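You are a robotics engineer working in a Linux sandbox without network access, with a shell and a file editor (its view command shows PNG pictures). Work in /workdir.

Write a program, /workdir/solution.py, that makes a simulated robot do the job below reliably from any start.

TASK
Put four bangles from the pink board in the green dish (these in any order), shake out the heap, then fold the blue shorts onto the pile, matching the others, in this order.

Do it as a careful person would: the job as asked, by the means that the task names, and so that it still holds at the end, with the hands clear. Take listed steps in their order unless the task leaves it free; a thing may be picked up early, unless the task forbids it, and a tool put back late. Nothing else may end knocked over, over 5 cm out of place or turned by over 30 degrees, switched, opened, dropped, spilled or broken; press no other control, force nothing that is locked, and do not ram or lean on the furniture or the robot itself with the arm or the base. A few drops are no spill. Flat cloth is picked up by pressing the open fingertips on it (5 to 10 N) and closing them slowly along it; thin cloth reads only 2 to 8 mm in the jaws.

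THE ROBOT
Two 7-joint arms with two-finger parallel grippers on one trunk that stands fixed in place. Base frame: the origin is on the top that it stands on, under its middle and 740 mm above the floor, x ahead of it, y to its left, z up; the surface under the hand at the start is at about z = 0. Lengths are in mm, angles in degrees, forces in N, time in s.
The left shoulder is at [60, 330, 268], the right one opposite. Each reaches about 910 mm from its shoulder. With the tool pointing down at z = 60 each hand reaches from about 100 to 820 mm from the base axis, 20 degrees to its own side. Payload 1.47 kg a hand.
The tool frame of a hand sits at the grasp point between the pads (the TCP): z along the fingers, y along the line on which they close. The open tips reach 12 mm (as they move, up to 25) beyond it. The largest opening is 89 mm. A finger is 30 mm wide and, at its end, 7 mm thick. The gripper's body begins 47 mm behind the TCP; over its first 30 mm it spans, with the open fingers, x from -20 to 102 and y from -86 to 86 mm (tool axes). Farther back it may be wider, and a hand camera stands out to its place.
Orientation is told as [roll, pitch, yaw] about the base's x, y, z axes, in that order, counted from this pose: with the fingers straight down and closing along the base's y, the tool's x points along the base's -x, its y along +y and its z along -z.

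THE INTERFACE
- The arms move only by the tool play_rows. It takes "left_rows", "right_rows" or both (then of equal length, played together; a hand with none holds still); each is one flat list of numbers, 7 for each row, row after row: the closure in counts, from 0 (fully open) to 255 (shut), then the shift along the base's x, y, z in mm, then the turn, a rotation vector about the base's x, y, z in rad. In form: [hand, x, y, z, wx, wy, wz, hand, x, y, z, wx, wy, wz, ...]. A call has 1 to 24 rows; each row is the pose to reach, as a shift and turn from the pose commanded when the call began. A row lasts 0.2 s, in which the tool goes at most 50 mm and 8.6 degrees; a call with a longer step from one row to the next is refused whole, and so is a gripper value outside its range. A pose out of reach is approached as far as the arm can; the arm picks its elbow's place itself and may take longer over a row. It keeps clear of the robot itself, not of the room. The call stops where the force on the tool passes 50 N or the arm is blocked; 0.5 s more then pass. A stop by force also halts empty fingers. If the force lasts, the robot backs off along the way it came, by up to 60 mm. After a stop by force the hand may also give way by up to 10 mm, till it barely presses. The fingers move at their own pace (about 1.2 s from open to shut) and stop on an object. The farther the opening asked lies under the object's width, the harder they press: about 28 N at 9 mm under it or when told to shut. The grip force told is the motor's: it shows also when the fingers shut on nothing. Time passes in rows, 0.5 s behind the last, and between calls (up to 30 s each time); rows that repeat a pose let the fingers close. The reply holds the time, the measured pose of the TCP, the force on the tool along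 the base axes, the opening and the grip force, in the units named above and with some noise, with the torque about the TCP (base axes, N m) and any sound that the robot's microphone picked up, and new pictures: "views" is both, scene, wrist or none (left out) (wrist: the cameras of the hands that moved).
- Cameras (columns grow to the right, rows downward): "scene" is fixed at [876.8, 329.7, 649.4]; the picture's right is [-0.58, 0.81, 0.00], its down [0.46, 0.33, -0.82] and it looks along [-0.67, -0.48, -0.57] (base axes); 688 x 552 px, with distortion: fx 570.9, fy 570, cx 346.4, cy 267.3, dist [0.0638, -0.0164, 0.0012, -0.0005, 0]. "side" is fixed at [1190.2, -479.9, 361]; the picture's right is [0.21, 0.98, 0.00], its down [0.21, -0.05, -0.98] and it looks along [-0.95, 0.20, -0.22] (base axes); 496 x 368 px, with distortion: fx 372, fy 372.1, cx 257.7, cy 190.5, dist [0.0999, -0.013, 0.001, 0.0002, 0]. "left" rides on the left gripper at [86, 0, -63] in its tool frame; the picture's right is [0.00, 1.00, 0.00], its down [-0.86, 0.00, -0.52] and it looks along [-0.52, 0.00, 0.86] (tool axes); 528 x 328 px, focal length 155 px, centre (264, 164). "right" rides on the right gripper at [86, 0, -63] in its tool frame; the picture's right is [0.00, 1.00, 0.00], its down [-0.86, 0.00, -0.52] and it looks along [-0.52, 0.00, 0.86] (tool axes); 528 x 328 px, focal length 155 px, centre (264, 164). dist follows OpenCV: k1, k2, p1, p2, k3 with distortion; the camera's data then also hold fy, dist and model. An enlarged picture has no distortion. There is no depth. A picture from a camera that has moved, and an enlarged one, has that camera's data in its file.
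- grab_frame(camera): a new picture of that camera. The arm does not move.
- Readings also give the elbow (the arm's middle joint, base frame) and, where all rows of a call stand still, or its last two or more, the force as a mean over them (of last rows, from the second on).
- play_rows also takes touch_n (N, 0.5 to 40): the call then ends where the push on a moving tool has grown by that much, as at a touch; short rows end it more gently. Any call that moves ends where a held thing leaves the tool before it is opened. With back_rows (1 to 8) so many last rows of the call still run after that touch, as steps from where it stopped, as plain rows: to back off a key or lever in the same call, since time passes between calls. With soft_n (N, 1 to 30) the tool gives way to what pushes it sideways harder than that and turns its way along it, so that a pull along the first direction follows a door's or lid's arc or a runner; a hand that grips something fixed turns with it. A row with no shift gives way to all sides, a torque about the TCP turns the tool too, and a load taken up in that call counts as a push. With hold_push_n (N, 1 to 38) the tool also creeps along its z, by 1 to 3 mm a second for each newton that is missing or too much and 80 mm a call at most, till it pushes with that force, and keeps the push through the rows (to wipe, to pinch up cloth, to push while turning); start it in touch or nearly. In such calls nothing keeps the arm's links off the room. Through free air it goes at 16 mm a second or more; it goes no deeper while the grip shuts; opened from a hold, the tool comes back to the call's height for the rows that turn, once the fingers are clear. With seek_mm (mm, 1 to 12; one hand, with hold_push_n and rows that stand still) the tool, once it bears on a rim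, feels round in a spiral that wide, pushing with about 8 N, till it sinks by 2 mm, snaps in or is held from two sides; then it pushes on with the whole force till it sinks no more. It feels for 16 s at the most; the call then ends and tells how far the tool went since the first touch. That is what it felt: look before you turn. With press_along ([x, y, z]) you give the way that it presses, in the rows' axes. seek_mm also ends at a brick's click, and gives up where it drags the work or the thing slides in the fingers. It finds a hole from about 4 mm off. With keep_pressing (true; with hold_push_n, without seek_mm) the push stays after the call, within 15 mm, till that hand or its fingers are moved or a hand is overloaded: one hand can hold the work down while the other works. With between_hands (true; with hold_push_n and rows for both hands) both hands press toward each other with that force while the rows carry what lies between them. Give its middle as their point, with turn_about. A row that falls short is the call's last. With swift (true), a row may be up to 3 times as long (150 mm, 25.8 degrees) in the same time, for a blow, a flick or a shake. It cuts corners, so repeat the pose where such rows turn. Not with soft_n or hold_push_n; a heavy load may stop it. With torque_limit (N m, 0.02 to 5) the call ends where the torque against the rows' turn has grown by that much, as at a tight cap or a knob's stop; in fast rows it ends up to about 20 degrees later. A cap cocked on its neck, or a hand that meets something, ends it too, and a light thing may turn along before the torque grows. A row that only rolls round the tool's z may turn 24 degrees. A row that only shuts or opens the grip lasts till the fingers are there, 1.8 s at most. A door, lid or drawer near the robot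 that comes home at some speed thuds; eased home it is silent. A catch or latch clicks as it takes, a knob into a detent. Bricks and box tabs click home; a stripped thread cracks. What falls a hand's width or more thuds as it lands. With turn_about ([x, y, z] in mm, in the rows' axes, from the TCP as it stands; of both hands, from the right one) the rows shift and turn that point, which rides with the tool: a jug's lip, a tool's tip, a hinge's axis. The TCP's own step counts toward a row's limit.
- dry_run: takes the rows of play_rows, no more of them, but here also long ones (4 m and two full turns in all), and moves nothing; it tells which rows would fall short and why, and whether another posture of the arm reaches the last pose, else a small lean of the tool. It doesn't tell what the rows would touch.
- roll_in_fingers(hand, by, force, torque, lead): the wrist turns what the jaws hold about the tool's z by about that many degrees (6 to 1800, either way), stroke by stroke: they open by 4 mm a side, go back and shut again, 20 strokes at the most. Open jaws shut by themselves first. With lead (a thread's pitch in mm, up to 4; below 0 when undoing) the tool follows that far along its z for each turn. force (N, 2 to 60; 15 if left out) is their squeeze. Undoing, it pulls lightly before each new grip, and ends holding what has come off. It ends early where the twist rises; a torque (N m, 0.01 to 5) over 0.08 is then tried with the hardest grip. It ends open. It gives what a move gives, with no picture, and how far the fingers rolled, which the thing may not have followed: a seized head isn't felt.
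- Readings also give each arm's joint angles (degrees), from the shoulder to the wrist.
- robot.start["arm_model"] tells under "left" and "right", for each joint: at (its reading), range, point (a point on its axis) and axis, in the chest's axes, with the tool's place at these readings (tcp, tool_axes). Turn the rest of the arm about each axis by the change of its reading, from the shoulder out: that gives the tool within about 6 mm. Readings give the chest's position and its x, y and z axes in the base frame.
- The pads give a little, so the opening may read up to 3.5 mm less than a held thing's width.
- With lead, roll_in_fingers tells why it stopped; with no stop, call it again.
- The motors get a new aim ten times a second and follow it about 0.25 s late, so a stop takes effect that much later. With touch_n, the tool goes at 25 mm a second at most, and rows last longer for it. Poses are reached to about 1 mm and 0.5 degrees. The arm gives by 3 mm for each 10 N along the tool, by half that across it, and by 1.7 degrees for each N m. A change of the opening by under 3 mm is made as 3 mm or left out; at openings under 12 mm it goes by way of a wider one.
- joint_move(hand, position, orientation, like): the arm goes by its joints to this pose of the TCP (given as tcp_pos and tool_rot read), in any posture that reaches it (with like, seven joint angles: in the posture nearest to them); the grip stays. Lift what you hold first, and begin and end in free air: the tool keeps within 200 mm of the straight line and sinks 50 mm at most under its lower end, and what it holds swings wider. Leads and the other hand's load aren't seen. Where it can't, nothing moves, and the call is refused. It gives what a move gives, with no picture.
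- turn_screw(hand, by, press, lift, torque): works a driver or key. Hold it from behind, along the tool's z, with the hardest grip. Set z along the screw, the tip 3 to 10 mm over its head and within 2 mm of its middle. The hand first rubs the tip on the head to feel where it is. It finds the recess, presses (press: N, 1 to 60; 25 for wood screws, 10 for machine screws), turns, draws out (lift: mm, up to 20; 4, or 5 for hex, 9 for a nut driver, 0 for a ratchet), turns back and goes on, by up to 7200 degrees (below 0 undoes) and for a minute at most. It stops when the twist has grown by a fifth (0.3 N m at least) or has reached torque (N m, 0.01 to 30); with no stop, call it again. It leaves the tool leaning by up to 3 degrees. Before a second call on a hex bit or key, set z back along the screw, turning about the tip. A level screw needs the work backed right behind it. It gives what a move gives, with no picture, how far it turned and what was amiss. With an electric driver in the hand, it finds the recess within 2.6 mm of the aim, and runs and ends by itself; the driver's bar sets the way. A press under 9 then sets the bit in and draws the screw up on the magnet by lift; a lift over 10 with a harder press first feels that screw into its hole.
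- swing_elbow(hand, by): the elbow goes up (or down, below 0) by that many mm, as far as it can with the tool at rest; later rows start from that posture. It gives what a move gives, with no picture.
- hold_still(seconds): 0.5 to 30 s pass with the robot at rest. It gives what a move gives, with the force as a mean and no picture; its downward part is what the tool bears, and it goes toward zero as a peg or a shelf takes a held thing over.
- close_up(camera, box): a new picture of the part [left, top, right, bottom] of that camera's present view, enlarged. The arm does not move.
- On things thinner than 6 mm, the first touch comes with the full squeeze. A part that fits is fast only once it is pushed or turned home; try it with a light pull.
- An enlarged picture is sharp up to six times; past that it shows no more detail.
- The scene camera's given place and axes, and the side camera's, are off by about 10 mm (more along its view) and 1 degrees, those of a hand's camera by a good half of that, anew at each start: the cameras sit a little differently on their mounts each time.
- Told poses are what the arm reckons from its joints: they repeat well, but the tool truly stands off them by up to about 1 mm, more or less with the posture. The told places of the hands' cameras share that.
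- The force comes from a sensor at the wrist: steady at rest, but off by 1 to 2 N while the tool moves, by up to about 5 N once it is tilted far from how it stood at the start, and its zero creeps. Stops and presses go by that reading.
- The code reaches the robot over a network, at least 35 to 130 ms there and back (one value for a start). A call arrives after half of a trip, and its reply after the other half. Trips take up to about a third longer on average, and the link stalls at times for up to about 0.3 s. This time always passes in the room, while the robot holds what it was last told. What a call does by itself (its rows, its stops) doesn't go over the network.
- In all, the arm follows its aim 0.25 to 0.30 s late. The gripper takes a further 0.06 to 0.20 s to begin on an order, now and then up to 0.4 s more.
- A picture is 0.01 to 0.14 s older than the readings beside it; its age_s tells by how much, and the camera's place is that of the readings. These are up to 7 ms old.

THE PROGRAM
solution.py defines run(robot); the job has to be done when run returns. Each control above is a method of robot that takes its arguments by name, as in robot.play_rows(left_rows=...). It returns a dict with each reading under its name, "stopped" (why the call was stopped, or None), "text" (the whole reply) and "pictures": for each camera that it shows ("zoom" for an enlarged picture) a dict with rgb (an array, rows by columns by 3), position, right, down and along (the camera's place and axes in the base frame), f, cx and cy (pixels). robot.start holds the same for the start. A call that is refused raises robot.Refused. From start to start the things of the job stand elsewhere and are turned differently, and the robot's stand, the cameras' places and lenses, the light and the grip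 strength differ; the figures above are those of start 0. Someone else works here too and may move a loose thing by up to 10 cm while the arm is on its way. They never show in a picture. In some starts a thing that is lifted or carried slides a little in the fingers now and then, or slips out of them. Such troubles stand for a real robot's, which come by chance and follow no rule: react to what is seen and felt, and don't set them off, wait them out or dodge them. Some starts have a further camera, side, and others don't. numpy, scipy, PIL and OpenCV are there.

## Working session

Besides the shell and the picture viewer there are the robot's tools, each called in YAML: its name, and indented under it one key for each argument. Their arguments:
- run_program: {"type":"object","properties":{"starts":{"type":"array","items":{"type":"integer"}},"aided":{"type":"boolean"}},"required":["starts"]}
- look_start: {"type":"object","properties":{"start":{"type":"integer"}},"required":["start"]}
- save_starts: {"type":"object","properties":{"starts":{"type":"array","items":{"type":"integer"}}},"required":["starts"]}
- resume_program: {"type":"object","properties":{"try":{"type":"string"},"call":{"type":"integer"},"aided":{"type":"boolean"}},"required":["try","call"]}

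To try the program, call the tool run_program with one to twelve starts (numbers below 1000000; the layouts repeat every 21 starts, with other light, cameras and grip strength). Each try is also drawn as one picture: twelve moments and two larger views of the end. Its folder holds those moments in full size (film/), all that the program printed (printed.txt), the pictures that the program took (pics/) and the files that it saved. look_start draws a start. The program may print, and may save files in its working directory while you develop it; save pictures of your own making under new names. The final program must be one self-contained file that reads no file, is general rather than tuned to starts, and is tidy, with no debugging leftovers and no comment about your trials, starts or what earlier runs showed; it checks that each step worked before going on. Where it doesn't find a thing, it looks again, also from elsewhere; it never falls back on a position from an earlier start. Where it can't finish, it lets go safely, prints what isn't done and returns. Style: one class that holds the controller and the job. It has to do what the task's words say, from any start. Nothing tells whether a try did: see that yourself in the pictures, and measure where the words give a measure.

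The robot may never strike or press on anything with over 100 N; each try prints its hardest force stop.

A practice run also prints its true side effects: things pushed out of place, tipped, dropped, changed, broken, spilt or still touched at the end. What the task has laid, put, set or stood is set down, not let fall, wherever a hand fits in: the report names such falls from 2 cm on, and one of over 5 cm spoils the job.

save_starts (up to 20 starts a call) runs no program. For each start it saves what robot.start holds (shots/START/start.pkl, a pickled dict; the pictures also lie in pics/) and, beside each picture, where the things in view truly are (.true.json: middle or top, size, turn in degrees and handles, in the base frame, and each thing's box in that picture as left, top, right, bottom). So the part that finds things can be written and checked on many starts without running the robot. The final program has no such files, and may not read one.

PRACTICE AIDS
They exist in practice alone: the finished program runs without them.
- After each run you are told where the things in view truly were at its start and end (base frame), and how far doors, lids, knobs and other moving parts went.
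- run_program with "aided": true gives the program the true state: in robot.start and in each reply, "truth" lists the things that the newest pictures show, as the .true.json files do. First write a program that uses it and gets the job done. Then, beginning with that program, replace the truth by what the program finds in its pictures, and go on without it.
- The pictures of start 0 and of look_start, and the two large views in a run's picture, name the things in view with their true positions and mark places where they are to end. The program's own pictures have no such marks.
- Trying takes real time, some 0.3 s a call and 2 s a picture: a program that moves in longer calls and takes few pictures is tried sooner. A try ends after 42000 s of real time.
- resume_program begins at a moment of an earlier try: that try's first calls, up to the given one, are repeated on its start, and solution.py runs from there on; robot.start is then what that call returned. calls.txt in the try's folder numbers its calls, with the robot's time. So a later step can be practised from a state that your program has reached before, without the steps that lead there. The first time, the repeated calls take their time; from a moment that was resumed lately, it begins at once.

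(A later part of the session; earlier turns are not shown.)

run_program:
  starts: [0,1,2,3,4,5,6,7,8,9,10,11]
  aided: true

```text
start 0: the program ran to its end; ended at 172 s after 135 calls; force stops 0; side effects: none; picture: runs/075_start0/film.png
truly, at the start (base frame, mm): bangle middle [531.0, -172.0, 14.0], turned 71.0 degrees; keep dish top [488.0, 99.0, 10.0], turned 86.0 degrees; bangle middle [431.0, -35.0, 15.0], turned -94.0 degrees; bangle middle [530.0, -62.0, 15.0], turned 27.0 degrees; bangle middle [430.0, -318.0, 9.0], turned 39.0 degrees; blue denim shorts middle [187.0, -687.0, 33.0], its own corners (two of the hem, then the upper outer ends) [[115.0, -749.0, 1.0], [232.0, -732.0, 1.0], [238.0, -666.0, 3.0], [64.0, -624.0, 6.0]], the middle of its top edge [225.0, -589.0, 1.0], 24% lying open; folded cream shorts middle [245.0, 32.0, 34.0], turned 88.0 degrees; pink board middle [330.0, 19.0, 3.0], turned 86.0 degrees; folded black shorts middle [253.0, 29.0, 15.0], turned 85.0 degrees; green dish middle [488.0, 99.0, 19.0], turned 86.0 degrees
truly, at the end (base frame, mm): bangle middle [455.0, 71.0, 19.0], turned -74.0 degrees; keep dish top [488.0, 100.0, 10.0], turned 86.0 degrees; bangle middle [521.0, 130.0, 19.0], turned 30.0 degrees; bangle middle [459.0, 133.0, 19.0], turned 67.0 degrees; bangle middle [516.0, 67.0, 19.0], turned 42.0 degrees; blue denim shorts middle [187.0, -687.0, 33.0], its own corners (two of the hem, then the upper outer ends) [[115.0, -749.0, 1.0], [232.0, -732.0, 1.0], [238.0, -666.0, 3.0], [64.0, -624.0, 6.0]], the middle of its top edge [225.0, -589.0, 1.0], 24% lying open; green dish middle [488.0, 100.0, 19.0], turned 86.0 degrees; pink board middle [330.0, 19.0, 3.0], turned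 86.0 degrees; folded cream shorts middle [245.0, 32.0, 34.0], turned 88.0 degrees; folded black shorts middle [253.0, 29.0, 15.0], turned 85.0 degrees; yellow small plug middle [341.0, 345.0, 6.0], turned 90.0 degrees; yellow lead middle [459.0, 375.0, 2.0]; yellow wide plug middle [340.0, 405.0, 6.0], turned 90.0 degrees; white small plug middle [339.0, 459.0, 6.0], turned 90.0 degrees; white wide plug middle [340.0, 519.0, 6.0], turned 90.0 degrees; white lead middle [460.0, 489.0, 2.0]
truly, parts that move: pink mailer front wall turns from 90 (shut) to 0 (open) degrees: 0 at the start, 0 to 0 on the way, 0 at the end; pink mailer left front ear turns from 90 (shut) to 0 (open) degrees: -0 at the start, -0 to -0 on the way, -0 at the end; pink mailer right front ear turns from 90 (shut) to 0 (open) degrees: -0 at the start, -0 to -0 on the way, -0 at the end; pink mailer left inner wall turns from 90 (shut) to 0 (open) degrees: 0 at the start, 0 to 0 on the way, 0 at the end; pink mailer left wall top turns from 90 (shut) to 0 (open) degrees: 0 at the start, 0 to 0 on the way, 0 at the end; pink mailer left outer wall turns from 90 (shut) to 0 (open) degrees: 0 at the start, 0 to 0 on the way, 0 at the end

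start 1: the program ran to its end; ended at 298 s after 219 calls; force stops 0; side effects: keep pile was pushed out of place; picture: runs/075_start1/film.png
truly, at the start (base frame, mm): bangle middle [553.0, -103.0, 13.0], turned 87.0 degrees; keep dish top [471.0, 159.0, 10.0], turned 89.0 degrees; bangle middle [424.0, -61.0, 15.0], turned -91.0 degrees; bangle middle [507.0, 18.0, 15.0], turned -91.0 degrees; bangle middle [421.0, 22.0, 15.0], turned -91.0 degrees; blue denim shorts middle [241.0, -706.0, 33.0], its own corners (two of the hem, then the upper outer ends) [[173.0, -774.0, 1.0], [288.0, -748.0, 1.0], [290.0, -682.0, 3.0], [114.0, -652.0, 6.0]], the middle of its top edge [272.0, -606.0, 1.0], 24% lying open; folded cream shorts middle [232.0, 80.0, 34.0], turned 90.0 degrees; folded black shorts middle [242.0, 81.0, 15.0], turned 88.0 degrees; pink board middle [318.0, 71.0, 3.0], turned 89.0 degrees; green dish middle [471.0, 159.0, 19.0], turned 89.0 degrees
truly, at the end (base frame, mm): bangle middle [483.0, 115.0, 19.0], turned -110.0 degrees; keep dish top [468.0, 153.0, 10.0], turned 92.0 degrees; bangle middle [482.0, 193.0, 19.0], turned 138.0 degrees; bangle middle [428.0, 175.0, 19.0], turned -79.0 degrees; bangle middle [452.0, 154.0, 37.0], turned 102.0 degrees; blue denim shorts middle [241.0, -706.0, 33.0], its own corners (two of the hem, then the upper outer ends) [[173.0, -774.0, 1.0], [288.0, -748.0, 1.0], [290.0, -682.0, 3.0], [114.0, -652.0, 6.0]], the middle of its top edge [272.0, -606.0, 1.0], 24% lying open; green dish middle [468.0, 153.0, 19.0], turned 92.0 degrees; pink board middle [318.0, 71.0, 3.0], turned 89.0 degrees; folded black shorts middle [242.0, 81.0, 15.0], turned 88.0 degrees; folded cream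 shorts middle [171.0, 90.0, 34.0], turned 104.0 degrees; yellow small plug middle [341.0, 395.0, 6.0], turned 90.0 degrees; yellow lead middle [459.0, 425.0, 2.0]; yellow wide plug middle [340.0, 455.0, 6.0], turned 90.0 degrees; white small plug middle [339.0, 509.0, 6.0], turned 90.0 degrees; white wide plug middle [340.0, 569.0, 6.0], turned 90.0 degrees
truly, parts that move: pink mailer front wall turns from 90 (shut) to 0 (open) degrees: 0 at the start, 0 to 0 on the way, 0 at the end; pink mailer right front ear turns from 90 (shut) to 0 (open) degrees: -0 at the start, -0 to -0 on the way, -0 at the end; pink mailer left front ear turns from 90 (shut) to 0 (open) degrees: -0 at the start, -0 to -0 on the way, -0 at the end; pink mailer left outer wall turns from 90 (shut) to 0 (open) degrees: 0 at the start, 0 to 0 on the way, 0 at the end; pink mailer left wall top turns from 90 (shut) to 0 (open) degrees: 0 at the start, 0 to 0 on the way, 0 at the end; pink mailer right outer wall turns from 90 (shut) to 0 (open) degrees: 0 at the start, 0 to 0 on the way, 0 at the end

start 2: the program ran to its end; ended at 283 s after 234 calls; force stops 0; side effects: none; picture: runs/075_start2/film.png
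truly, at the start (base frame, mm): bangle middle [571.0, -136.0, 15.0], turned -28.0 degrees; keep dish top [486.0, -1.0, 10.0], turned 91.0 degrees; bangle middle [531.0, -223.0, 15.0], turned -89.0 degrees; bangle middle [472.0, -364.0, 9.0], turned -30.0 degrees; bangle middle [439.0, -139.0, 15.0], turned -89.0 degrees; blue denim shorts middle [248.0, -807.0, 33.0], its own corners (two of the hem, then the upper outer ends) [[186.0, -879.0, 1.0], [300.0, -845.0, 1.0], [296.0, -778.0, 3.0], [117.0, -763.0, 6.0]], the middle of its top edge [272.0, -704.0, 1.0], 24% lying open; green dish middle [486.0, -1.0, 19.0], turned 91.0 degrees; pink board middle [335.0, -92.0, 3.0], turned 91.0 degrees; folded cream shorts middle [249.0, -86.0, 34.0], turned 92.0 degrees; folded black shorts middle [259.0, -83.0, 15.0], turned 89.0 degrees
truly, at the end (base frame, mm): bangle middle [489.0, -37.0, 19.0], turned -122.0 degrees; keep dish top [486.0, -1.0, 10.0], turned 91.0 degrees; bangle middle [518.0, 31.0, 19.0], turned 8.0 degrees; bangle middle [454.0, 31.0, 19.0], turned -85.0 degrees; bangle middle [458.0, -31.0, 31.0], turned -35.0 degrees; blue denim shorts middle [248.0, -807.0, 33.0], its own corners (two of the hem, then the upper outer ends) [[186.0, -879.0, 1.0], [300.0, -845.0, 1.0], [296.0, -778.0, 3.0], [117.0, -763.0, 6.0]], the middle of its top edge [272.0, -704.0, 1.0], 24% lying open; green dish middle [486.0, -1.0, 19.0], turned 91.0 degrees; pink board middle [335.0, -93.0, 3.0], turned 91.0 degrees; folded cream shorts middle [249.0, -86.0, 34.0], turned 92.0 degrees; folded black shorts middle [259.0, -83.0, 15.0], turned 89.0 degrees; yellow wide plug middle [340.0, 355.0, 6.0], turned 90.0 degrees; yellow small plug middle [341.0, 295.0,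 6.0], turned 90.0 degrees; white small plug middle [339.0, 409.0, 6.0], turned 90.0 degrees; yellow lead middle [459.0, 325.0, 2.0]; white wide plug middle [340.0, 469.0, 6.0], turned 90.0 degrees; white lead middle [460.0, 439.0, 2.0]
truly, parts that move: pink mailer left front ear turns from 90 (shut) to 0 (open) degrees: -0 at the start, -0 to -0 on the way, -0 at the end; pink mailer front wall turns from 90 (shut) to 0 (open) degrees: 0 at the start, 0 to 0 on the way, 0 at the end; pink mailer right front ear turns from 90 (shut) to 0 (open) degrees: -0 at the start, -0 to -0 on the way, -0 at the end

start 3: the program ran to its end; ended at 156 s after 128 calls; force stops 0; side effects: none; picture: runs/075_start3/film.png
truly, at the start (base frame, mm): bangle middle [527.0, -122.0, 15.0], turned 119.0 degrees; keep dish top [482.0, 121.0, 10.0], turned 87.0 degrees; bangle middle [543.0, -23.0, 15.0], turned 15.0 degrees; bangle middle [427.0, -14.0, 15.0], turned -93.0 degrees; bangle middle [426.0, -96.0, 15.0], turned -93.0 degrees; blue denim shorts middle [143.0, -727.0, 33.0], its own corners (two of the hem, then the upper outer ends) [[99.0, -812.0, 2.0], [201.0, -752.0, 1.0], [182.0, -689.0, 3.0], [5.0, -715.0, 6.0]], the middle of its top edge [142.0, -622.0, 1.0], 24% lying open; green dish middle [482.0, 121.0, 19.0], turned 87.0 degrees; pink board middle [326.0, 40.0, 3.0], turned 87.0 degrees; folded cream shorts middle [241.0, 52.0, 34.0], turned 88.0 degrees; folded black shorts middle [249.0, 50.0, 15.0], turned 85.0 degrees
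truly, at the end (base frame, mm): bangle middle [516.0, 151.0, 19.0], turned 164.0 degrees; keep dish top [483.0, 121.0, 10.0], turned 87.0 degrees; bangle middle [450.0, 92.0, 19.0], turned 29.0 degrees; bangle middle [454.0, 154.0, 19.0], turned -88.0 degrees; bangle middle [513.0, 88.0, 19.0], turned 118.0 degrees; blue denim shorts middle [143.0, -727.0, 33.0], its own corners (two of the hem, then the upper outer ends) [[99.0, -812.0, 2.0], [201.0, -752.0, 1.0], [182.0, -689.0, 3.0], [5.0, -715.0, 6.0]], the middle of its top edge [142.0, -622.0, 1.0], 24% lying open; green dish middle [483.0, 121.0, 19.0], turned 87.0 degrees; pink board middle [326.0, 40.0, 3.0], turned 87.0 degrees; folded cream shorts middle [241.0, 52.0, 34.0], turned 88.0 degrees; folded black shorts middle [249.0, 50.0, 15.0], turned 85.0 degrees; yellow small plug middle [341.0, 395.0, 6.0], turned 90.0 degrees; yellow lead middle [459.0, 425.0, 2.0]; yellow wide plug middle [340.0, 455.0, 6.0], turned 90.0 degrees; white small plug middle [339.0, 509.0, 6.0], turned 90.0 degrees; white wide plug middle [340.0, 569.0, 6.0], turned 90.0 degrees

start 4: the program ran to its end; ended at 304 s after 250 calls; force stops 0; side effects: none; picture: runs/075_start4/film.png
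truly, at the start (base frame, mm): bangle middle [429.0, -249.0, 9.0], turned 140.0 degrees; keep dish top [464.0, 177.0, 10.0], turned 94.0 degrees; bangle middle [521.0, -43.0, 15.0], turned -86.0 degrees; bangle middle [425.0, 36.0, 15.0], turned -86.0 degrees; bangle middle [547.0, 45.0, 15.0], turned -112.0 degrees; blue denim shorts middle [115.0, -661.0, 33.0], its own corners (two of the hem, then the upper outer ends) [[43.0, -723.0, 1.0], [160.0, -706.0, 1.0], [166.0, -640.0, 3.0], [-8.0, -598.0, 6.0]], the middle of its top edge [153.0, -563.0, 1.0], 24% lying open; folded cream shorts middle [232.0, 79.0, 34.0], turned 95.0 degrees; folded black shorts middle [241.0, 85.0, 15.0], turned 92.0 degrees; pink board middle [318.0, 77.0, 3.0], turned 94.0 degrees; green dish middle [464.0, 177.0, 19.0], turned 94.0 degrees
truly, at the end (base frame, mm): bangle middle [478.0, 218.0, 19.0], turned -161.0 degrees; keep dish top [464.0, 177.0, 10.0], turned 94.0 degrees; bangle middle [422.0, 206.0, 19.0], turned -112.0 degrees; bangle middle [467.0, 115.0, 38.0], turned -79.0 degrees; bangle middle [449.0, 155.0, 31.0], turned 134.0 degrees; blue denim shorts middle [115.0, -661.0, 33.0], its own corners (two of the hem, then the upper outer ends) [[43.0, -723.0, 1.0], [160.0, -706.0, 1.0], [166.0, -640.0, 3.0], [-8.0, -598.0, 6.0]], the middle of its top edge [153.0, -563.0, 1.0], 24% lying open; green dish middle [464.0, 177.0, 19.0], turned 94.0 degrees; pink board middle [318.0, 78.0, 3.0], turned 94.0 degrees; folded cream shorts middle [232.0, 79.0, 34.0], turned 95.0 degrees; folded black shorts middle [241.0, 85.0, 15.0], turned 92.0 degrees; yellow small plug middle [341.0, 395.0, 6.0], turned 90.0 degrees; yellow lead middle [459.0, 425.0, 2.0]; yellow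 wide plug middle [340.0, 455.0, 6.0], turned 90.0 degrees; white small plug middle [339.0, 509.0, 6.0], turned 90.0 degrees; white lead middle [460.0, 539.0, 2.0]; white wide plug middle [340.0, 569.0, 6.0], turned 90.0 degrees
truly, parts that move: pink mailer front wall turns from 90 (shut) to 0 (open) degrees: 0 at the start, 0 to 0 on the way, 0 at the end; pink mailer right front ear turns from 90 (shut) to 0 (open) degrees: -0 at the start, -0 to -0 on the way, -0 at the end; pink mailer left front ear turns from 90 (shut) to 0 (open) degrees: -0 at the start, -0 to -0 on the way, -0 at the end; pink mailer right outer wall turns from 90 (shut) to 0 (open) degrees: 0 at the start, 0 to 0 on the way, 0 at the end; pink mailer left inner wall turns from 90 (shut) to 0 (open) degrees: 0 at the start, 0 to 0 on the way, 0 at the end; pink mailer left wall top turns from 90 (shut) to 0 (open) degrees: 0 at the start, 0 to 0 on the way, 0 at the end; pink mailer left outer wall turns from 90 (shut) to 0 (open) degrees: 0 at the start, 0 to 0 on the way, 0 at the end

start 5: the program ran to its end; ended at 254 s after 164 calls; force stops 0; side effects: none; picture: runs/075_start5/film.png
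truly, at the start (base frame, mm): bangle middle [516.0, 38.0, 15.0], turned -89.0 degrees; keep dish top [477.0, 178.0, 10.0], turned 91.0 degrees; bangle middle [522.0, -45.0, 15.0], turned -89.0 degrees; bangle middle [401.0, -269.0, 9.0], turned 169.0 degrees; bangle middle [430.0, 39.0, 15.0], turned -89.0 degrees; blue denim shorts middle [173.0, -789.0, 27.0], its own corners (two of the hem, then the upper outer ends) [[86.0, -826.0, -1.0], [205.0, -830.0, -14.0], [229.0, -781.0, 3.0], [72.0, -692.0, 6.0]], the middle of its top edge [237.0, -703.0, 1.0], 23% lying open; folded cream shorts middle [240.0, 92.0, 34.0], turned 92.0 degrees; pink board middle [326.0, 86.0, 3.0], turned 91.0 degrees; folded black shorts middle [249.0, 95.0, 15.0], turned 89.0 degrees; green dish middle [477.0, 178.0, 19.0], turned 91.0 degrees
truly, at the end (base frame, mm): bangle middle [534.0, 234.0, 19.0], turned -80.0 degrees; keep dish top [515.0, 196.0, 10.0], turned 91.0 degrees; bangle middle [475.0, 229.0, 19.0], turned -75.0 degrees; bangle middle [555.0, 158.0, 19.0], turned -142.0 degrees; bangle middle [401.0, -269.0, 9.0], turned 169.0 degrees; blue denim shorts middle [173.0, -789.0, 27.0], its own corners (two of the hem, then the upper outer ends) [[86.0, -826.0, -1.0], [205.0, -830.0, -14.0], [229.0, -781.0, 3.0], [72.0, -692.0, 6.0]], the middle of its top edge [237.0, -703.0, 1.0], 23% lying open; green dish middle [515.0, 196.0, 19.0], turned 91.0 degrees; pink board middle [326.0, 86.0, 3.0], turned 91.0 degrees; folded cream shorts middle [240.0, 92.0, 34.0], turned 92.0 degrees; folded black shorts middle [249.0, 96.0, 15.0], turned 89.0 degrees; yellow lead middle [459.0, 425.0, 2.0]; yellow small plug middle [341.0, 395.0, 6.0], turned 90.0 degrees;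 yellow wide plug middle [340.0, 455.0, 6.0], turned 90.0 degrees; white small plug middle [339.0, 509.0, 6.0], turned 90.0 degrees; white lead middle [460.0, 539.0, 2.0]
truly, parts that move: pink mailer front wall turns from 90 (shut) to 0 (open) degrees: 0 at the start, 0 to 0 on the way, 0 at the end; pink mailer right front ear turns from 90 (shut) to 0 (open) degrees: -0 at the start, -0 to -0 on the way, -0 at the end; pink mailer left front ear turns from 90 (shut) to 0 (open) degrees: -0 at the start, -0 to -0 on the way, -0 at the end

start 6: the program ran to its end; ended at 261 s after 190 calls; force stops 0; side effects: none; picture: runs/075_start6/film.png
truly, at the start (base frame, mm): bangle middle [564.0, 55.0, 15.0], turned 175.0 degrees; keep dish top [479.0, 171.0, 10.0], turned 93.0 degrees; bangle middle [533.0, -49.0, 15.0], turned -87.0 degrees; bangle middle [414.0, -273.0, 9.0], turned -2.0 degrees; bangle middle [438.0, 31.0, 15.0], turned -87.0 degrees; blue denim shorts middle [98.0, -720.0, 33.0], its own corners (two of the hem, then the upper outer ends) [[54.0, -805.0, 1.0], [156.0, -746.0, 1.0], [138.0, -682.0, 3.0], [-40.0, -708.0, 6.0]], the middle of its top edge [97.0, -615.0, 1.0], 24% lying open; pink board middle [331.0, 74.0, 3.0], turned 93.0 degrees; green dish middle [479.0, 171.0, 19.0], turned 93.0 degrees; folded cream shorts middle [245.0, 77.0, 34.0], turned 94.0 degrees; folded black shorts middle [254.0, 83.0, 15.0], turned 91.0 degrees
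truly, at the end (base frame, mm): bangle middle [514.0, 208.0, 19.0], turned -179.0 degrees; keep dish top [479.0, 171.0, 10.0], turned 93.0 degrees; bangle middle [445.0, 201.0, 19.0], turned -81.0 degrees; bangle middle [509.0, 150.0, 19.0], turned -98.0 degrees; bangle middle [452.0, 139.0, 19.0], turned 6.0 degrees; blue denim shorts middle [98.0, -720.0, 33.0], its own corners (two of the hem, then the upper outer ends) [[54.0, -805.0, 1.0], [156.0, -746.0, 1.0], [138.0, -682.0, 3.0], [-40.0, -708.0, 6.0]], the middle of its top edge [97.0, -615.0, 1.0], 24% lying open; green dish middle [479.0, 171.0, 19.0], turned 93.0 degrees; pink board middle [331.0, 74.0, 3.0], turned 93.0 degrees; folded cream shorts middle [245.0, 77.0, 34.0], turned 94.0 degrees; folded black shorts middle [254.0, 83.0, 15.0], turned 91.0 degrees; yellow small plug middle [341.0, 395.0, 6.0], turned 90.0 degrees; yellow lead middle [459.0, 425.0, 2.0]; yellow wide plug middle [340.0, 455.0, 6.0], turned 90.0 degrees
truly, parts that move: pink mailer front wall turns from 90 (shut) to 0 (open) degrees: 0 at the start, 0 to 0 on the way, 0 at the end; pink mailer right front ear turns from 90 (shut) to 0 (open) degrees: -0 at the start, -0 to -0 on the way, -0 at the end; pink mailer left front ear turns from 90 (shut) to 0 (open) degrees: -0 at the start, -0 to -0 on the way, -0 at the end; pink mailer left inner wall turns from 90 (shut) to 0 (open) degrees: 0 at the start, 0 to 0 on the way, 0 at the end; pink mailer left wall top turns from 90 (shut) to 0 (open) degrees: 0 at the start, 0 to 0 on the way, 0 at the end

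start 7: the program ran to its end; ended at 165 s after 139 calls; force stops 0; side effects: none; picture: runs/075_start7/film.png
truly, at the start (base frame, mm): bangle middle [428.0, -74.0, 15.0], turned -92.0 degrees; keep dish top [480.0, 144.0, 10.0], turned 88.0 degrees; bangle middle [536.0, -79.0, 15.0], turned 91.0 degrees; bangle middle [427.0, 8.0, 15.0], turned -92.0 degrees; bangle middle [526.0, 16.0, 15.0], turned -70.0 degrees; blue denim shorts middle [166.0, -776.0, 30.0], its own corners (two of the hem, then the upper outer ends) [[79.0, -813.0, 2.0], [196.0, -830.0, -5.0], [221.0, -770.0, 3.0], [67.0, -679.0, 6.0]], the middle of its top edge [232.0, -693.0, 1.0], 24% lying open; green dish middle [480.0, 144.0, 19.0], turned 88.0 degrees; pink board middle [325.0, 60.0, 3.0], turned 88.0 degrees; folded cream shorts middle [240.0, 70.0, 34.0], turned 89.0 degrees; folded black shorts middle [249.0, 70.0, 15.0], turned 87.0 degrees
truly, at the end (base frame, mm): bangle middle [514.0, 173.0, 19.0], turned -71.0 degrees; keep dish top [480.0, 144.0, 10.0], turned 88.0 degrees; bangle middle [451.0, 176.0, 19.0], turned -104.0 degrees; bangle middle [512.0, 110.0, 19.0], turned -49.0 degrees; bangle middle [449.0, 114.0, 19.0], turned 105.0 degrees; blue denim shorts middle [166.0, -776.0, 30.0], its own corners (two of the hem, then the upper outer ends) [[79.0, -813.0, 2.0], [196.0, -830.0, -5.0], [221.0, -770.0, 3.0], [67.0, -679.0, 6.0]], the middle of its top edge [232.0, -693.0, 1.0], 24% lying open; green dish middle [480.0, 144.0, 19.0], turned 88.0 degrees; pink board middle [325.0, 60.0, 3.0], turned 88.0 degrees; folded cream shorts middle [240.0, 70.0, 34.0], turned 89.0 degrees; folded black shorts middle [249.0, 70.0, 15.0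], turned 87.0 degrees; yellow small plug middle [341.0, 395.0, 6.0], turned 90.0 degrees; yellow lead middle [459.0, 425.0, 2.0]; yellow wide plug middle [340.0, 455.0, 6.0], turned 90.0 degrees; white small plug middle [339.0, 509.0, 6.0], turned 90.0 degrees; white wide plug middle [340.0, 569.0, 6.0], turned 90.0 degrees
truly, parts that move: pink mailer front wall turns from 90 (shut) to 0 (open) degrees: 0 at the start, 0 to 0 on the way, 0 at the end; pink mailer left front ear turns from 90 (shut) to 0 (open) degrees: -0 at the start, -0 to -0 on the way, -0 at the end; pink mailer right front ear turns from 90 (shut) to 0 (open) degrees: -0 at the start, -0 to -0 on the way, -0 at the end

start 8: the program ran to its end; ended at 238 s after 197 calls; force stops 0; side effects: none; picture: runs/075_start8/film.png
truly, at the start (base frame, mm): bangle middle [426.0, -56.0, 15.0], turned -84.0 degrees; keep dish top [459.0, 86.0, 10.0], turned 96.0 degrees; bangle middle [517.0, -38.0, 15.0], turned -74.0 degrees; bangle middle [544.0, -143.0, 15.0], turned 36.0 degrees; bangle middle [395.0, -342.0, 9.0], turned -135.0 degrees; blue denim shorts middle [107.0, -794.0, 33.0], its own corners (two of the hem, then the upper outer ends) [[29.0, -850.0, 1.0], [147.0, -843.0, 1.0], [159.0, -777.0, 3.0], [-11.0, -721.0, 6.0]], the middle of its top edge [153.0, -700.0, 1.0], 24% lying open; folded cream shorts middle [232.0, -22.0, 34.0], turned 98.0 degrees; folded black shorts middle [240.0, -19.0, 15.0], turned 95.0 degrees; pink board middle [318.0, -20.0, 3.0], turned 96.0 degrees; green dish middle [459.0, 86.0, 19.0], turned 96.0 degrees
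truly, at the end (base frame, mm): bangle middle [495.0, 122.0, 19.0], turned -72.0 degrees; keep dish top [459.0, 86.0, 10.0], turned 96.0 degrees; bangle middle [441.0, 100.0, 19.0], turned -78.0 degrees; bangle middle [494.0, 60.0, 19.0], turned 40.0 degrees; bangle middle [424.0, 52.0, 28.0], turned -148.0 degrees; blue denim shorts middle [107.0, -794.0, 33.0], its own corners (two of the hem, then the upper outer ends) [[29.0, -850.0, 1.0], [147.0, -843.0, 1.0], [159.0, -777.0, 3.0], [-11.0, -721.0, 6.0]], the middle of its top edge [153.0, -700.0, 1.0], 24% lying open; green dish middle [459.0, 86.0, 19.0], turned 96.0 degrees; pink board middle [318.0, -20.0, 3.0], turned 96.0 degrees; folded cream shorts middle [232.0, -22.0, 34.0], turned 98.0 degrees; folded black shorts middle [240.0, -19.0, 15.0], turned 95.0 degrees; yellow small plug middle [341.0, 295.0, 6.0], turned 90.0 degrees; yellow lead middle [459.0, 325.0, 2.0]; yellow wide plug middle [340.0, 355.0, 6.0], turned 90.0 degrees; white small plug middle [339.0, 409.0, 6.0], turned 90.0 degrees; white wide plug middle [340.0, 469.0, 6.0], turned 90.0 degrees; white lead middle [460.0, 439.0, 2.0]

start 9: the program ran to its end; ended at 151 s after 123 calls; force stops 0; side effects: none; picture: runs/075_start9/film.png
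truly, at the start (base frame, mm): bangle middle [518.0, -243.0, 9.0], turned 116.0 degrees; keep dish top [462.0, 159.0, 10.0], turned 94.0 degrees; bangle middle [425.0, 18.0, 15.0], turned -86.0 degrees; bangle middle [550.0, -99.0, 13.0], turned -110.0 degrees; bangle middle [511.0, 22.0, 15.0], turned -86.0 degrees; blue denim shorts middle [197.0, -739.0, 33.0], its own corners (two of the hem, then the upper outer ends) [[130.0, -808.0, 2.0], [245.0, -780.0, 1.0], [246.0, -714.0, 3.0], [69.0, -688.0, 6.0]], the middle of its top edge [226.0, -639.0, 1.0], 24% lying open; folded cream shorts middle [232.0, 58.0, 34.0], turned 96.0 degrees; folded black shorts middle [240.0, 63.0, 15.0], turned 93.0 degrees; pink board middle [318.0, 58.0, 3.0], turned 94.0 degrees; green dish middle [462.0, 159.0, 19.0], turned 94.0 degrees
truly, at the end (base frame, mm): bangle middle [439.0, 126.0, 19.0], turned -36.0 degrees; keep dish top [462.0, 159.0, 10.0], turned 94.0 degrees; bangle middle [493.0, 195.0, 19.0], turned -131.0 degrees; bangle middle [430.0, 190.0, 19.0], turned -113.0 degrees; bangle middle [498.0, 132.0, 19.0], turned 125.0 degrees; blue denim shorts middle [197.0, -739.0, 33.0], its own corners (two of the hem, then the upper outer ends) [[130.0, -808.0, 2.0], [245.0, -780.0, 1.0], [246.0, -714.0, 3.0], [69.0, -688.0, 6.0]], the middle of its top edge [226.0, -639.0, 1.0], 24% lying open; green dish middle [462.0, 159.0, 19.0], turned 94.0 degrees; pink board middle [318.0, 58.0, 3.0], turned 94.0 degrees; folded cream shorts middle [232.0, 58.0, 34.0], turned 96.0 degrees; folded black shorts middle [240.0, 63.0, 15.0], turned 93.0 degrees; yellow small plug middle [341.0, 395.0, 6.0], turned 90.0 degrees; yellow lead middle [459.0, 425.0, 2.0]; yellow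 wide plug middle [340.0, 455.0, 6.0], turned 90.0 degrees; white small plug middle [339.0, 509.0, 6.0], turned 90.0 degrees; white wide plug middle [340.0, 569.0, 6.0], turned 90.0 degrees
truly, parts that move: pink mailer front wall turns from 90 (shut) to 0 (open) degrees: 0 at the start, 0 to 0 on the way, 0 at the end; pink mailer right front ear turns from 90 (shut) to 0 (open) degrees: -0 at the start, -0 to -0 on the way, -0 at the end; pink mailer left front ear turns from 90 (shut) to 0 (open) degrees: -0 at the start, -0 to -0 on the way, -0 at the end; pink mailer left outer wall turns from 90 (shut) to 0 (open) degrees: 0 at the start, 0 to 0 on the way, 0 at the end; pink mailer left inner wall turns from 90 (shut) to 0 (open) degrees: 0 at the start, 0 to 0 on the way, 0 at the end

start 10: the program ran to its end; ended at 243 s after 189 calls; force stops 0; side effects: none; picture: runs/075_start10/film.png
truly, at the start (base frame, mm): bangle middle [412.0, -311.0, 9.0], turned -72.0 degrees; keep dish top [497.0, 123.0, 10.0], turned 89.0 degrees; bangle middle [447.0, -14.0, 15.0], turned -91.0 degrees; bangle middle [537.0, -101.0, 15.0], turned -91.0 degrees; bangle middle [546.0, -4.0, 15.0], turned 18.0 degrees; blue denim shorts middle [196.0, -817.0, 30.0], its own corners (two of the hem, then the upper outer ends) [[136.0, -885.0, -12.0], [248.0, -853.0, 1.0], [243.0, -786.0, 3.0], [64.0, -775.0, 6.0]], the middle of its top edge [218.0, -713.0, 1.0], 24% lying open; folded cream shorts middle [258.0, 44.0, 34.0], turned 90.0 degrees; folded black shorts middle [268.0, 45.0, 15.0], turned 88.0 degrees; pink board middle [344.0, 35.0, 3.0], turned 89.0 degrees; green dish middle [497.0, 123.0, 19.0], turned 89.0 degrees
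truly, at the end (base frame, mm): bangle middle [476.0, 86.0, 19.0], turned 49.0 degrees; keep dish top [497.0, 123.0, 10.0], turned 89.0 degrees; bangle middle [530.0, 155.0, 19.0], turned -135.0 degrees; bangle middle [468.0, 154.0, 19.0], turned -88.0 degrees; bangle middle [534.0, 94.0, 19.0], turned -70.0 degrees; blue denim shorts middle [196.0, -817.0, 30.0], its own corners (two of the hem, then the upper outer ends) [[136.0, -885.0, -12.0], [248.0, -853.0, 1.0], [243.0, -786.0, 3.0], [64.0, -775.0, 6.0]], the middle of its top edge [218.0, -713.0, 1.0], 24% lying open; green dish middle [497.0, 123.0, 19.0], turned 89.0 degrees; pink board middle [344.0, 35.0, 3.0], turned 89.0 degrees; folded cream shorts middle [258.0, 44.0, 34.0], turned 90.0 degrees; folded black shorts middle [268.0, 45.0, 15.0], turned 88.0 degrees; yellow small plug middle [341.0, 345.0, 6.0], turned 90.0 degrees; yellow lead middle [459.0, 375.0, 2.0]; yellow wide plug middle [340.0, 405.0, 6.0], turned 90.0 degrees; white small plug middle [339.0, 459.0, 6.0], turned 90.0 degrees; white wide plug middle [340.0, 519.0, 6.0], turned 90.0 degrees; white lead middle [460.0, 489.0, 2.0]

start 11: the program ran to its end; ended at 200 s after 157 calls; force stops 0; side effects: none; picture: runs/075_start11/film.png
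truly, at the start (base frame, mm): bangle middle [462.0, -340.0, 9.0], turned 117.0 degrees; keep dish top [461.0, 50.0, 10.0], turned 93.0 degrees; bangle middle [547.0, -88.0, 15.0], turned -128.0 degrees; bangle middle [421.0, -91.0, 15.0], turned -87.0 degrees; bangle middle [550.0, -183.0, 15.0], turned -141.0 degrees; blue denim shorts middle [230.0, -821.0, 33.0], its own corners (two of the hem, then the upper outer ends) [[180.0, -903.0, 1.0], [286.0, -851.0, 1.0], [272.0, -786.0, 3.0], [93.0, -800.0, 6.0]], the middle of its top edge [236.0, -717.0, 1.0], 24% lying open; folded cream shorts middle [229.0, -47.0, 34.0], turned 95.0 degrees; pink board middle [315.0, -49.0, 3.0], turned 93.0 degrees; green dish middle [461.0, 50.0, 19.0], turned 93.0 degrees; folded black shorts middle [237.0, -41.0, 15.0], turned 92.0 degrees
truly, at the end (base frame, mm): bangle middle [492.0, 85.0, 19.0], turned -133.0 degrees; keep dish top [461.0, 50.0, 10.0], turned 93.0 degrees; bangle middle [430.0, 82.0, 19.0], turned -130.0 degrees; bangle middle [496.0, 24.0, 19.0], turned -137.0 degrees; bangle middle [433.0, 19.0, 19.0], turned 120.0 degrees; blue denim shorts middle [230.0, -821.0, 33.0], its own corners (two of the hem, then the upper outer ends) [[180.0, -903.0, 1.0], [286.0, -851.0, 1.0], [272.0, -786.0, 3.0], [93.0, -800.0, 6.0]], the middle of its top edge [236.0, -717.0, 1.0], 24% lying open; green dish middle [461.0, 50.0, 19.0], turned 93.0 degrees; pink board middle [315.0, -49.0, 3.0], turned 93.0 degrees; folded cream shorts middle [229.0, -47.0, 34.0], turned 95.0 degrees; folded black shorts middle [237.0, -41.0, 15.0], turned 92.0 degrees; yellow small plug middle [341.0, 295.0, 6.0], turned 90.0 degrees; yellow lead middle [459.0, 325.0, 2.0];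 yellow wide plug middle [340.0, 355.0, 6.0], turned 90.0 degrees; white small plug middle [339.0, 409.0, 6.0], turned 90.0 degrees; white wide plug middle [340.0, 469.0, 6.0], turned 90.0 degrees; white lead middle [460.0, 439.0, 2.0]
truly, parts that move: pink mailer front wall turns from 90 (shut) to 0 (open) degrees: 0 at the start, 0 to 0 on the way, 0 at the end; pink mailer left front ear turns from 90 (shut) to 0 (open) degrees: -0 at the start, -0 to -0 on the way, -0 at the end; pink mailer right front ear turns from 90 (shut) to 0 (open) degrees: -0 at the start, -0 to -0 on the way, -0 at the end
```

```bash
cd /workdir; ls; diff src/job_073.py src/job.py; wc -l src/job.py
```

```text
pics
runs
shots
solution.py
src
start0
tmp
tools
753a754,768
>     def level_bangle(self, ring, rings, cell):
>         """Stroke over a bangle just above the dish's rim, so that one which leans there comes to lie flat."""
>         if self.in_dish(ring):
>             way = unit(heading(self.dish[0] + DISH_CELL * unit(cell) - ring))
>         else:
>             way = max((unit(a) for a in range(0, 360, 15)), key=lambda way: min(
>                 self.clearance(ring + 45 * way, rings), TABLE_FRONT - ring[0] - 45 * way[0]))
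>         start = ring - 62 * way
>         self.opening["right"] = 20.0
>         self.travel("right", at(start, 105), heading(start[:2] - SHOULDER["right"]) + 180)
>         if self.move("right", at(start, DISH_RIM + 33), step=10, touch_n=3):
>             self.shift("right", 6 * UP)
>         self.shift("right", 72 * way, step=10, touch_n=3)
>         self.shift("right", 50 * UP)
> 
774a790,791
>                 else:
>                     self.level_bangle(ring, loose, cell)
1277 src/job.py
```

```bash
cd /workdir; for s in 1 2 4 5 8; do echo "=== $s"; grep -E "DROPPED|TAKE|LEVELLED|FINAL" runs/075_start$s/log.txt | cut -c1-260; done
```

```text
=== 1
TAKE [37, -136] True
DROPPED t=37 dish [471, 159] [[27, -87, 31], [-47, -220, 15], [82, -262, 13], [-50, -137, 15]]
TAKE [-51, -135] True
TAKE [-47, -216] True
TAKE [83, -261] True
TAKE [38, -66] False
LEVELLED t=128 dish [471, 159] [[14, -37, 19], [34, 39, 19], [-30, 30, 19], [21, 3, 37]]
TAKE [37, 42] False
LEVELLED t=147 dish [471, 159] [[14, -37, 19], [33, 39, 19], [-30, 30, 19], [21, 3, 37]]
TAKE [36, 41] True
TAKE [24, 44] True
TAKE [16, -45] False
LEVELLED t=221 dish [468, 153] [[15, -38, 19], [15, 40, 19], [-40, 22, 19], [-16, 1, 37]]
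TAKE [17, -41] False
LEVELLED t=246 dish [468, 153] [[15, -38, 19], [14, 40, 19], [-40, 22, 19], [-16, 1, 37]]
TAKE [17, -41] False
LEVELLED t=275 dish [468, 153] [[15, -38, 19], [14, 40, 19], [-40, 22, 19], [-16, 1, 37]]
TAKE [17, -41] False
LEVELLED t=296 dish [468, 153] [[15, -38, 19], [14, 40, 19], [-40, 22, 19], [-16, 1, 37]]
FINAL t=298 dish [468, 153] [[15, -38, 19], [14, 40, 19], [-40, 22, 19], [-16, 1, 37]]
=== 2
TAKE [-46, -136] True
DROPPED t=36 dish [486, -1] [[-2, -56, 34], [45, -222, 15], [-14, -363, 9], [85, -135, 15]]
TAKE [-2, -64] False
LEVELLED t=57 dish [486, -1] [[5, -34, 19], [45, -222, 15], [-14, -363, 9], [85, -135, 15]]
TAKE [4, -37] False
LEVELLED t=72 dish [486, -1] [[5, -34, 19], [45, -222, 15], [-14, -363, 9], [85, -135, 15]]
TAKE [4, -37] False
LEVELLED t=87 dish [486, -1] [[3, -34, 19], [45, -222, 15], [-14, -363, 9], [85, -135, 15]]
TAKE [2, -38] False
LEVELLED t=102 dish [486, -1] [[1, -35, 19], [45, -222, 15], [-14, -363, 9], [85, -135, 15]]
TAKE [1, -39] False
LEVELLED t=118 dish [486, -1] [[1, -35, 19], [45, -222, 15], [-14, -363, 9], [85, -135, 15]]
TAKE [1, -39] False
LEVELLED t=134 dish [486, -1] [[2, -35, 19], [45, -222, 15], [-14, -363, 9], [85, -135, 15]]
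TAKE [1, -38] False
LEVELLED t=149 dish [486, -1] [[2, -35, 19], [45, -222, 15], [-14, -363, 9], [85, -135, 15]]
TAKE [2, -39] False
LEVELLED t=167 dish [486, -1] [[2, -35, 19], [45, -222, 15], [-14, -363, 9], [85, -135, 15]]
TAKE [2, -39] False
LEVELLED t=183 dish [486, -1] [[2, -35, 19], [45, -222, 15], [-14, -363, 9], [85, -135, 15]]
TAKE [2, -39] False
LEVELLED t=199 dish [486, -1] [[2, -35, 19], [45, -222, 15], [-14, -363, 9], [85, -135, 15]]
TAKE [1, -39] False
LEVELLED t=215 dish [486, -1] [[3, -34, 19], [45, -222, 15], [-14, -363, 9], [85, -135, 15]]
TAKE [87, -133] True
TAKE [49, -221] True
TAKE [-15, -364] True
FINAL t=283 dish [486, -1] [[3, -36, 19], [32, 32, 19], [-32, 32, 19], [-28, -30, 31]]
=== 4
TAKE [-43, -134] True
TAKE [84, -125] True
TAKE [57, -216] True
DROPPED t=84 dish [464, 177] [[26, 28, 19], [-22, 31, 29], [42, -85, 31], [-35, -426, 9]]
TAKE [-27, 36] False
LEVELLED t=103 dish [464, 177] [[26, 28, 19], [-30, 20, 19], [42, -85, 31], [-35, -426, 9]]
TAKE [-38, -431] True
TAKE [46, -30] False
LEVELLED t=153 dish [464, 177] [[14, 40, 19], [-42, 29, 19], [10, -56, 34], [-5, -15, 31]]
TAKE [-7, -12] False
LEVELLED t=174 dish [464, 177] [[14, 41, 19], [-42, 29, 19], [3, -62, 38], [-15, -23, 31]]
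TAKE [10, 44] False
LEVELLED t=192 dish [464, 177] [[14, 41, 19], [-42, 29, 19], [3, -62, 38], [-15, -22, 31]]
TAKE [-44, 31] False
LEVELLED t=211 dish [464, 177] [[14, 41, 19], [-42, 29, 19], [3, -62, 38], [-15, -22, 31]]
TAKE [-44, 31] False
LEVELLED t=227 dish [464, 177] [[14, 41, 19], [-42, 29, 19], [3, -62, 38], [-15, -22, 31]]
TAKE [-44, 31] False
LEVELLED t=242 dish [464, 177] [[14, 41, 19], [-42, 29, 19], [3, -62, 38], [-15, -22, 31]]
TAKE [-44, 32] False
LEVELLED t=259 dish [464, 177] [[14, 41, 19], [-42, 29, 19], [3, -62, 38], [-15, -22, 31]]
FINAL t=304 dish [464, 177] [[14, 41, 19], [-42, 29, 19], [3, -62, 38], [-15, -22, 31]]
=== 5
TAKE [39, -138] True
TAKE [-48, -137] True
TAKE [46, -220] True
DROPPED t=74 dish [477, 178] [[30, 32, 19], [-33, 31, 19], [29, -53, 32], [-76, -447, 9]]
TAKE [34, -58] False
LEVELLED t=99 dish [477, 177] [[30, 33, 19], [-33, 32, 19], [33, -37, 19], [-76, -446, 9]]
TAKE [36, -41] False
LEVELLED t=124 dish [477, 177] [[30, 33, 19], [-33, 32, 19], [33, -37, 19], [-76, -446, 9]]
TAKE [36, -41] True
TAKE [43, -42] True
TAKE [43, -42] True
TAKE [43, -42] True
FINAL t=253 dish [515, 196] [[19, 38, 19], [-40, 33, 19], [40, -38, 19], [-114, -465, 9]]
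=== 8
TAKE [58, -124] True
TAKE [-33, -141] True
TAKE [86, -229] True
TAKE [-63, -430] True
DROPPED t=98 dish [459, 86] [[28, 36, 19], [-34, 29, 19], [35, -26, 19], [0, 3, 37]]
TAKE [-2, 2] False
LEVELLED t=121 dish [459, 86] [[36, 36, 19], [-18, 14, 19], [35, -26, 19], [-35, -34, 28]]
TAKE [-40, -39] False
LEVELLED t=138 dish [459, 86] [[36, 36, 19], [-18, 14, 19], [35, -26, 19], [-35, -34, 28]]
TAKE [-40, -39] False
LEVELLED t=156 dish [459, 86] [[36, 36, 19], [-18, 14, 19], [35, -26, 19], [-35, -34, 28]]
TAKE [-40, -39] False
LEVELLED t=172 dish [459, 86] [[36, 36, 19], [-18, 14, 19], [35, -26, 19], [-35, -34, 28]]
TAKE [-40, -39] False
LEVELLED t=188 dish [459, 86] [[36, 36, 19], [-18, 14, 19], [35, -26, 19], [-35, -34, 28]]
TAKE [-39, -39] False
LEVELLED t=204 dish [459, 86] [[36, 36, 19], [-18, 14, 19], [35, -26, 19], [-35, -34, 28]]
TAKE [-40, -39] False
LEVELLED t=220 dish [459, 86] [[36, 36, 19], [-18, 14, 19], [35, -26, 19], [-35, -34, 28]]
TAKE [-39, -39] False
LEVELLED t=236 dish [459, 86] [[36, 36, 19], [-18, 14, 19], [35, -26, 19], [-35, -34, 28]]
FINAL t=237 dish [459, 86] [[36, 36, 19], [-18, 14, 19], [35, -26, 19], [-35, -34, 28]]
```

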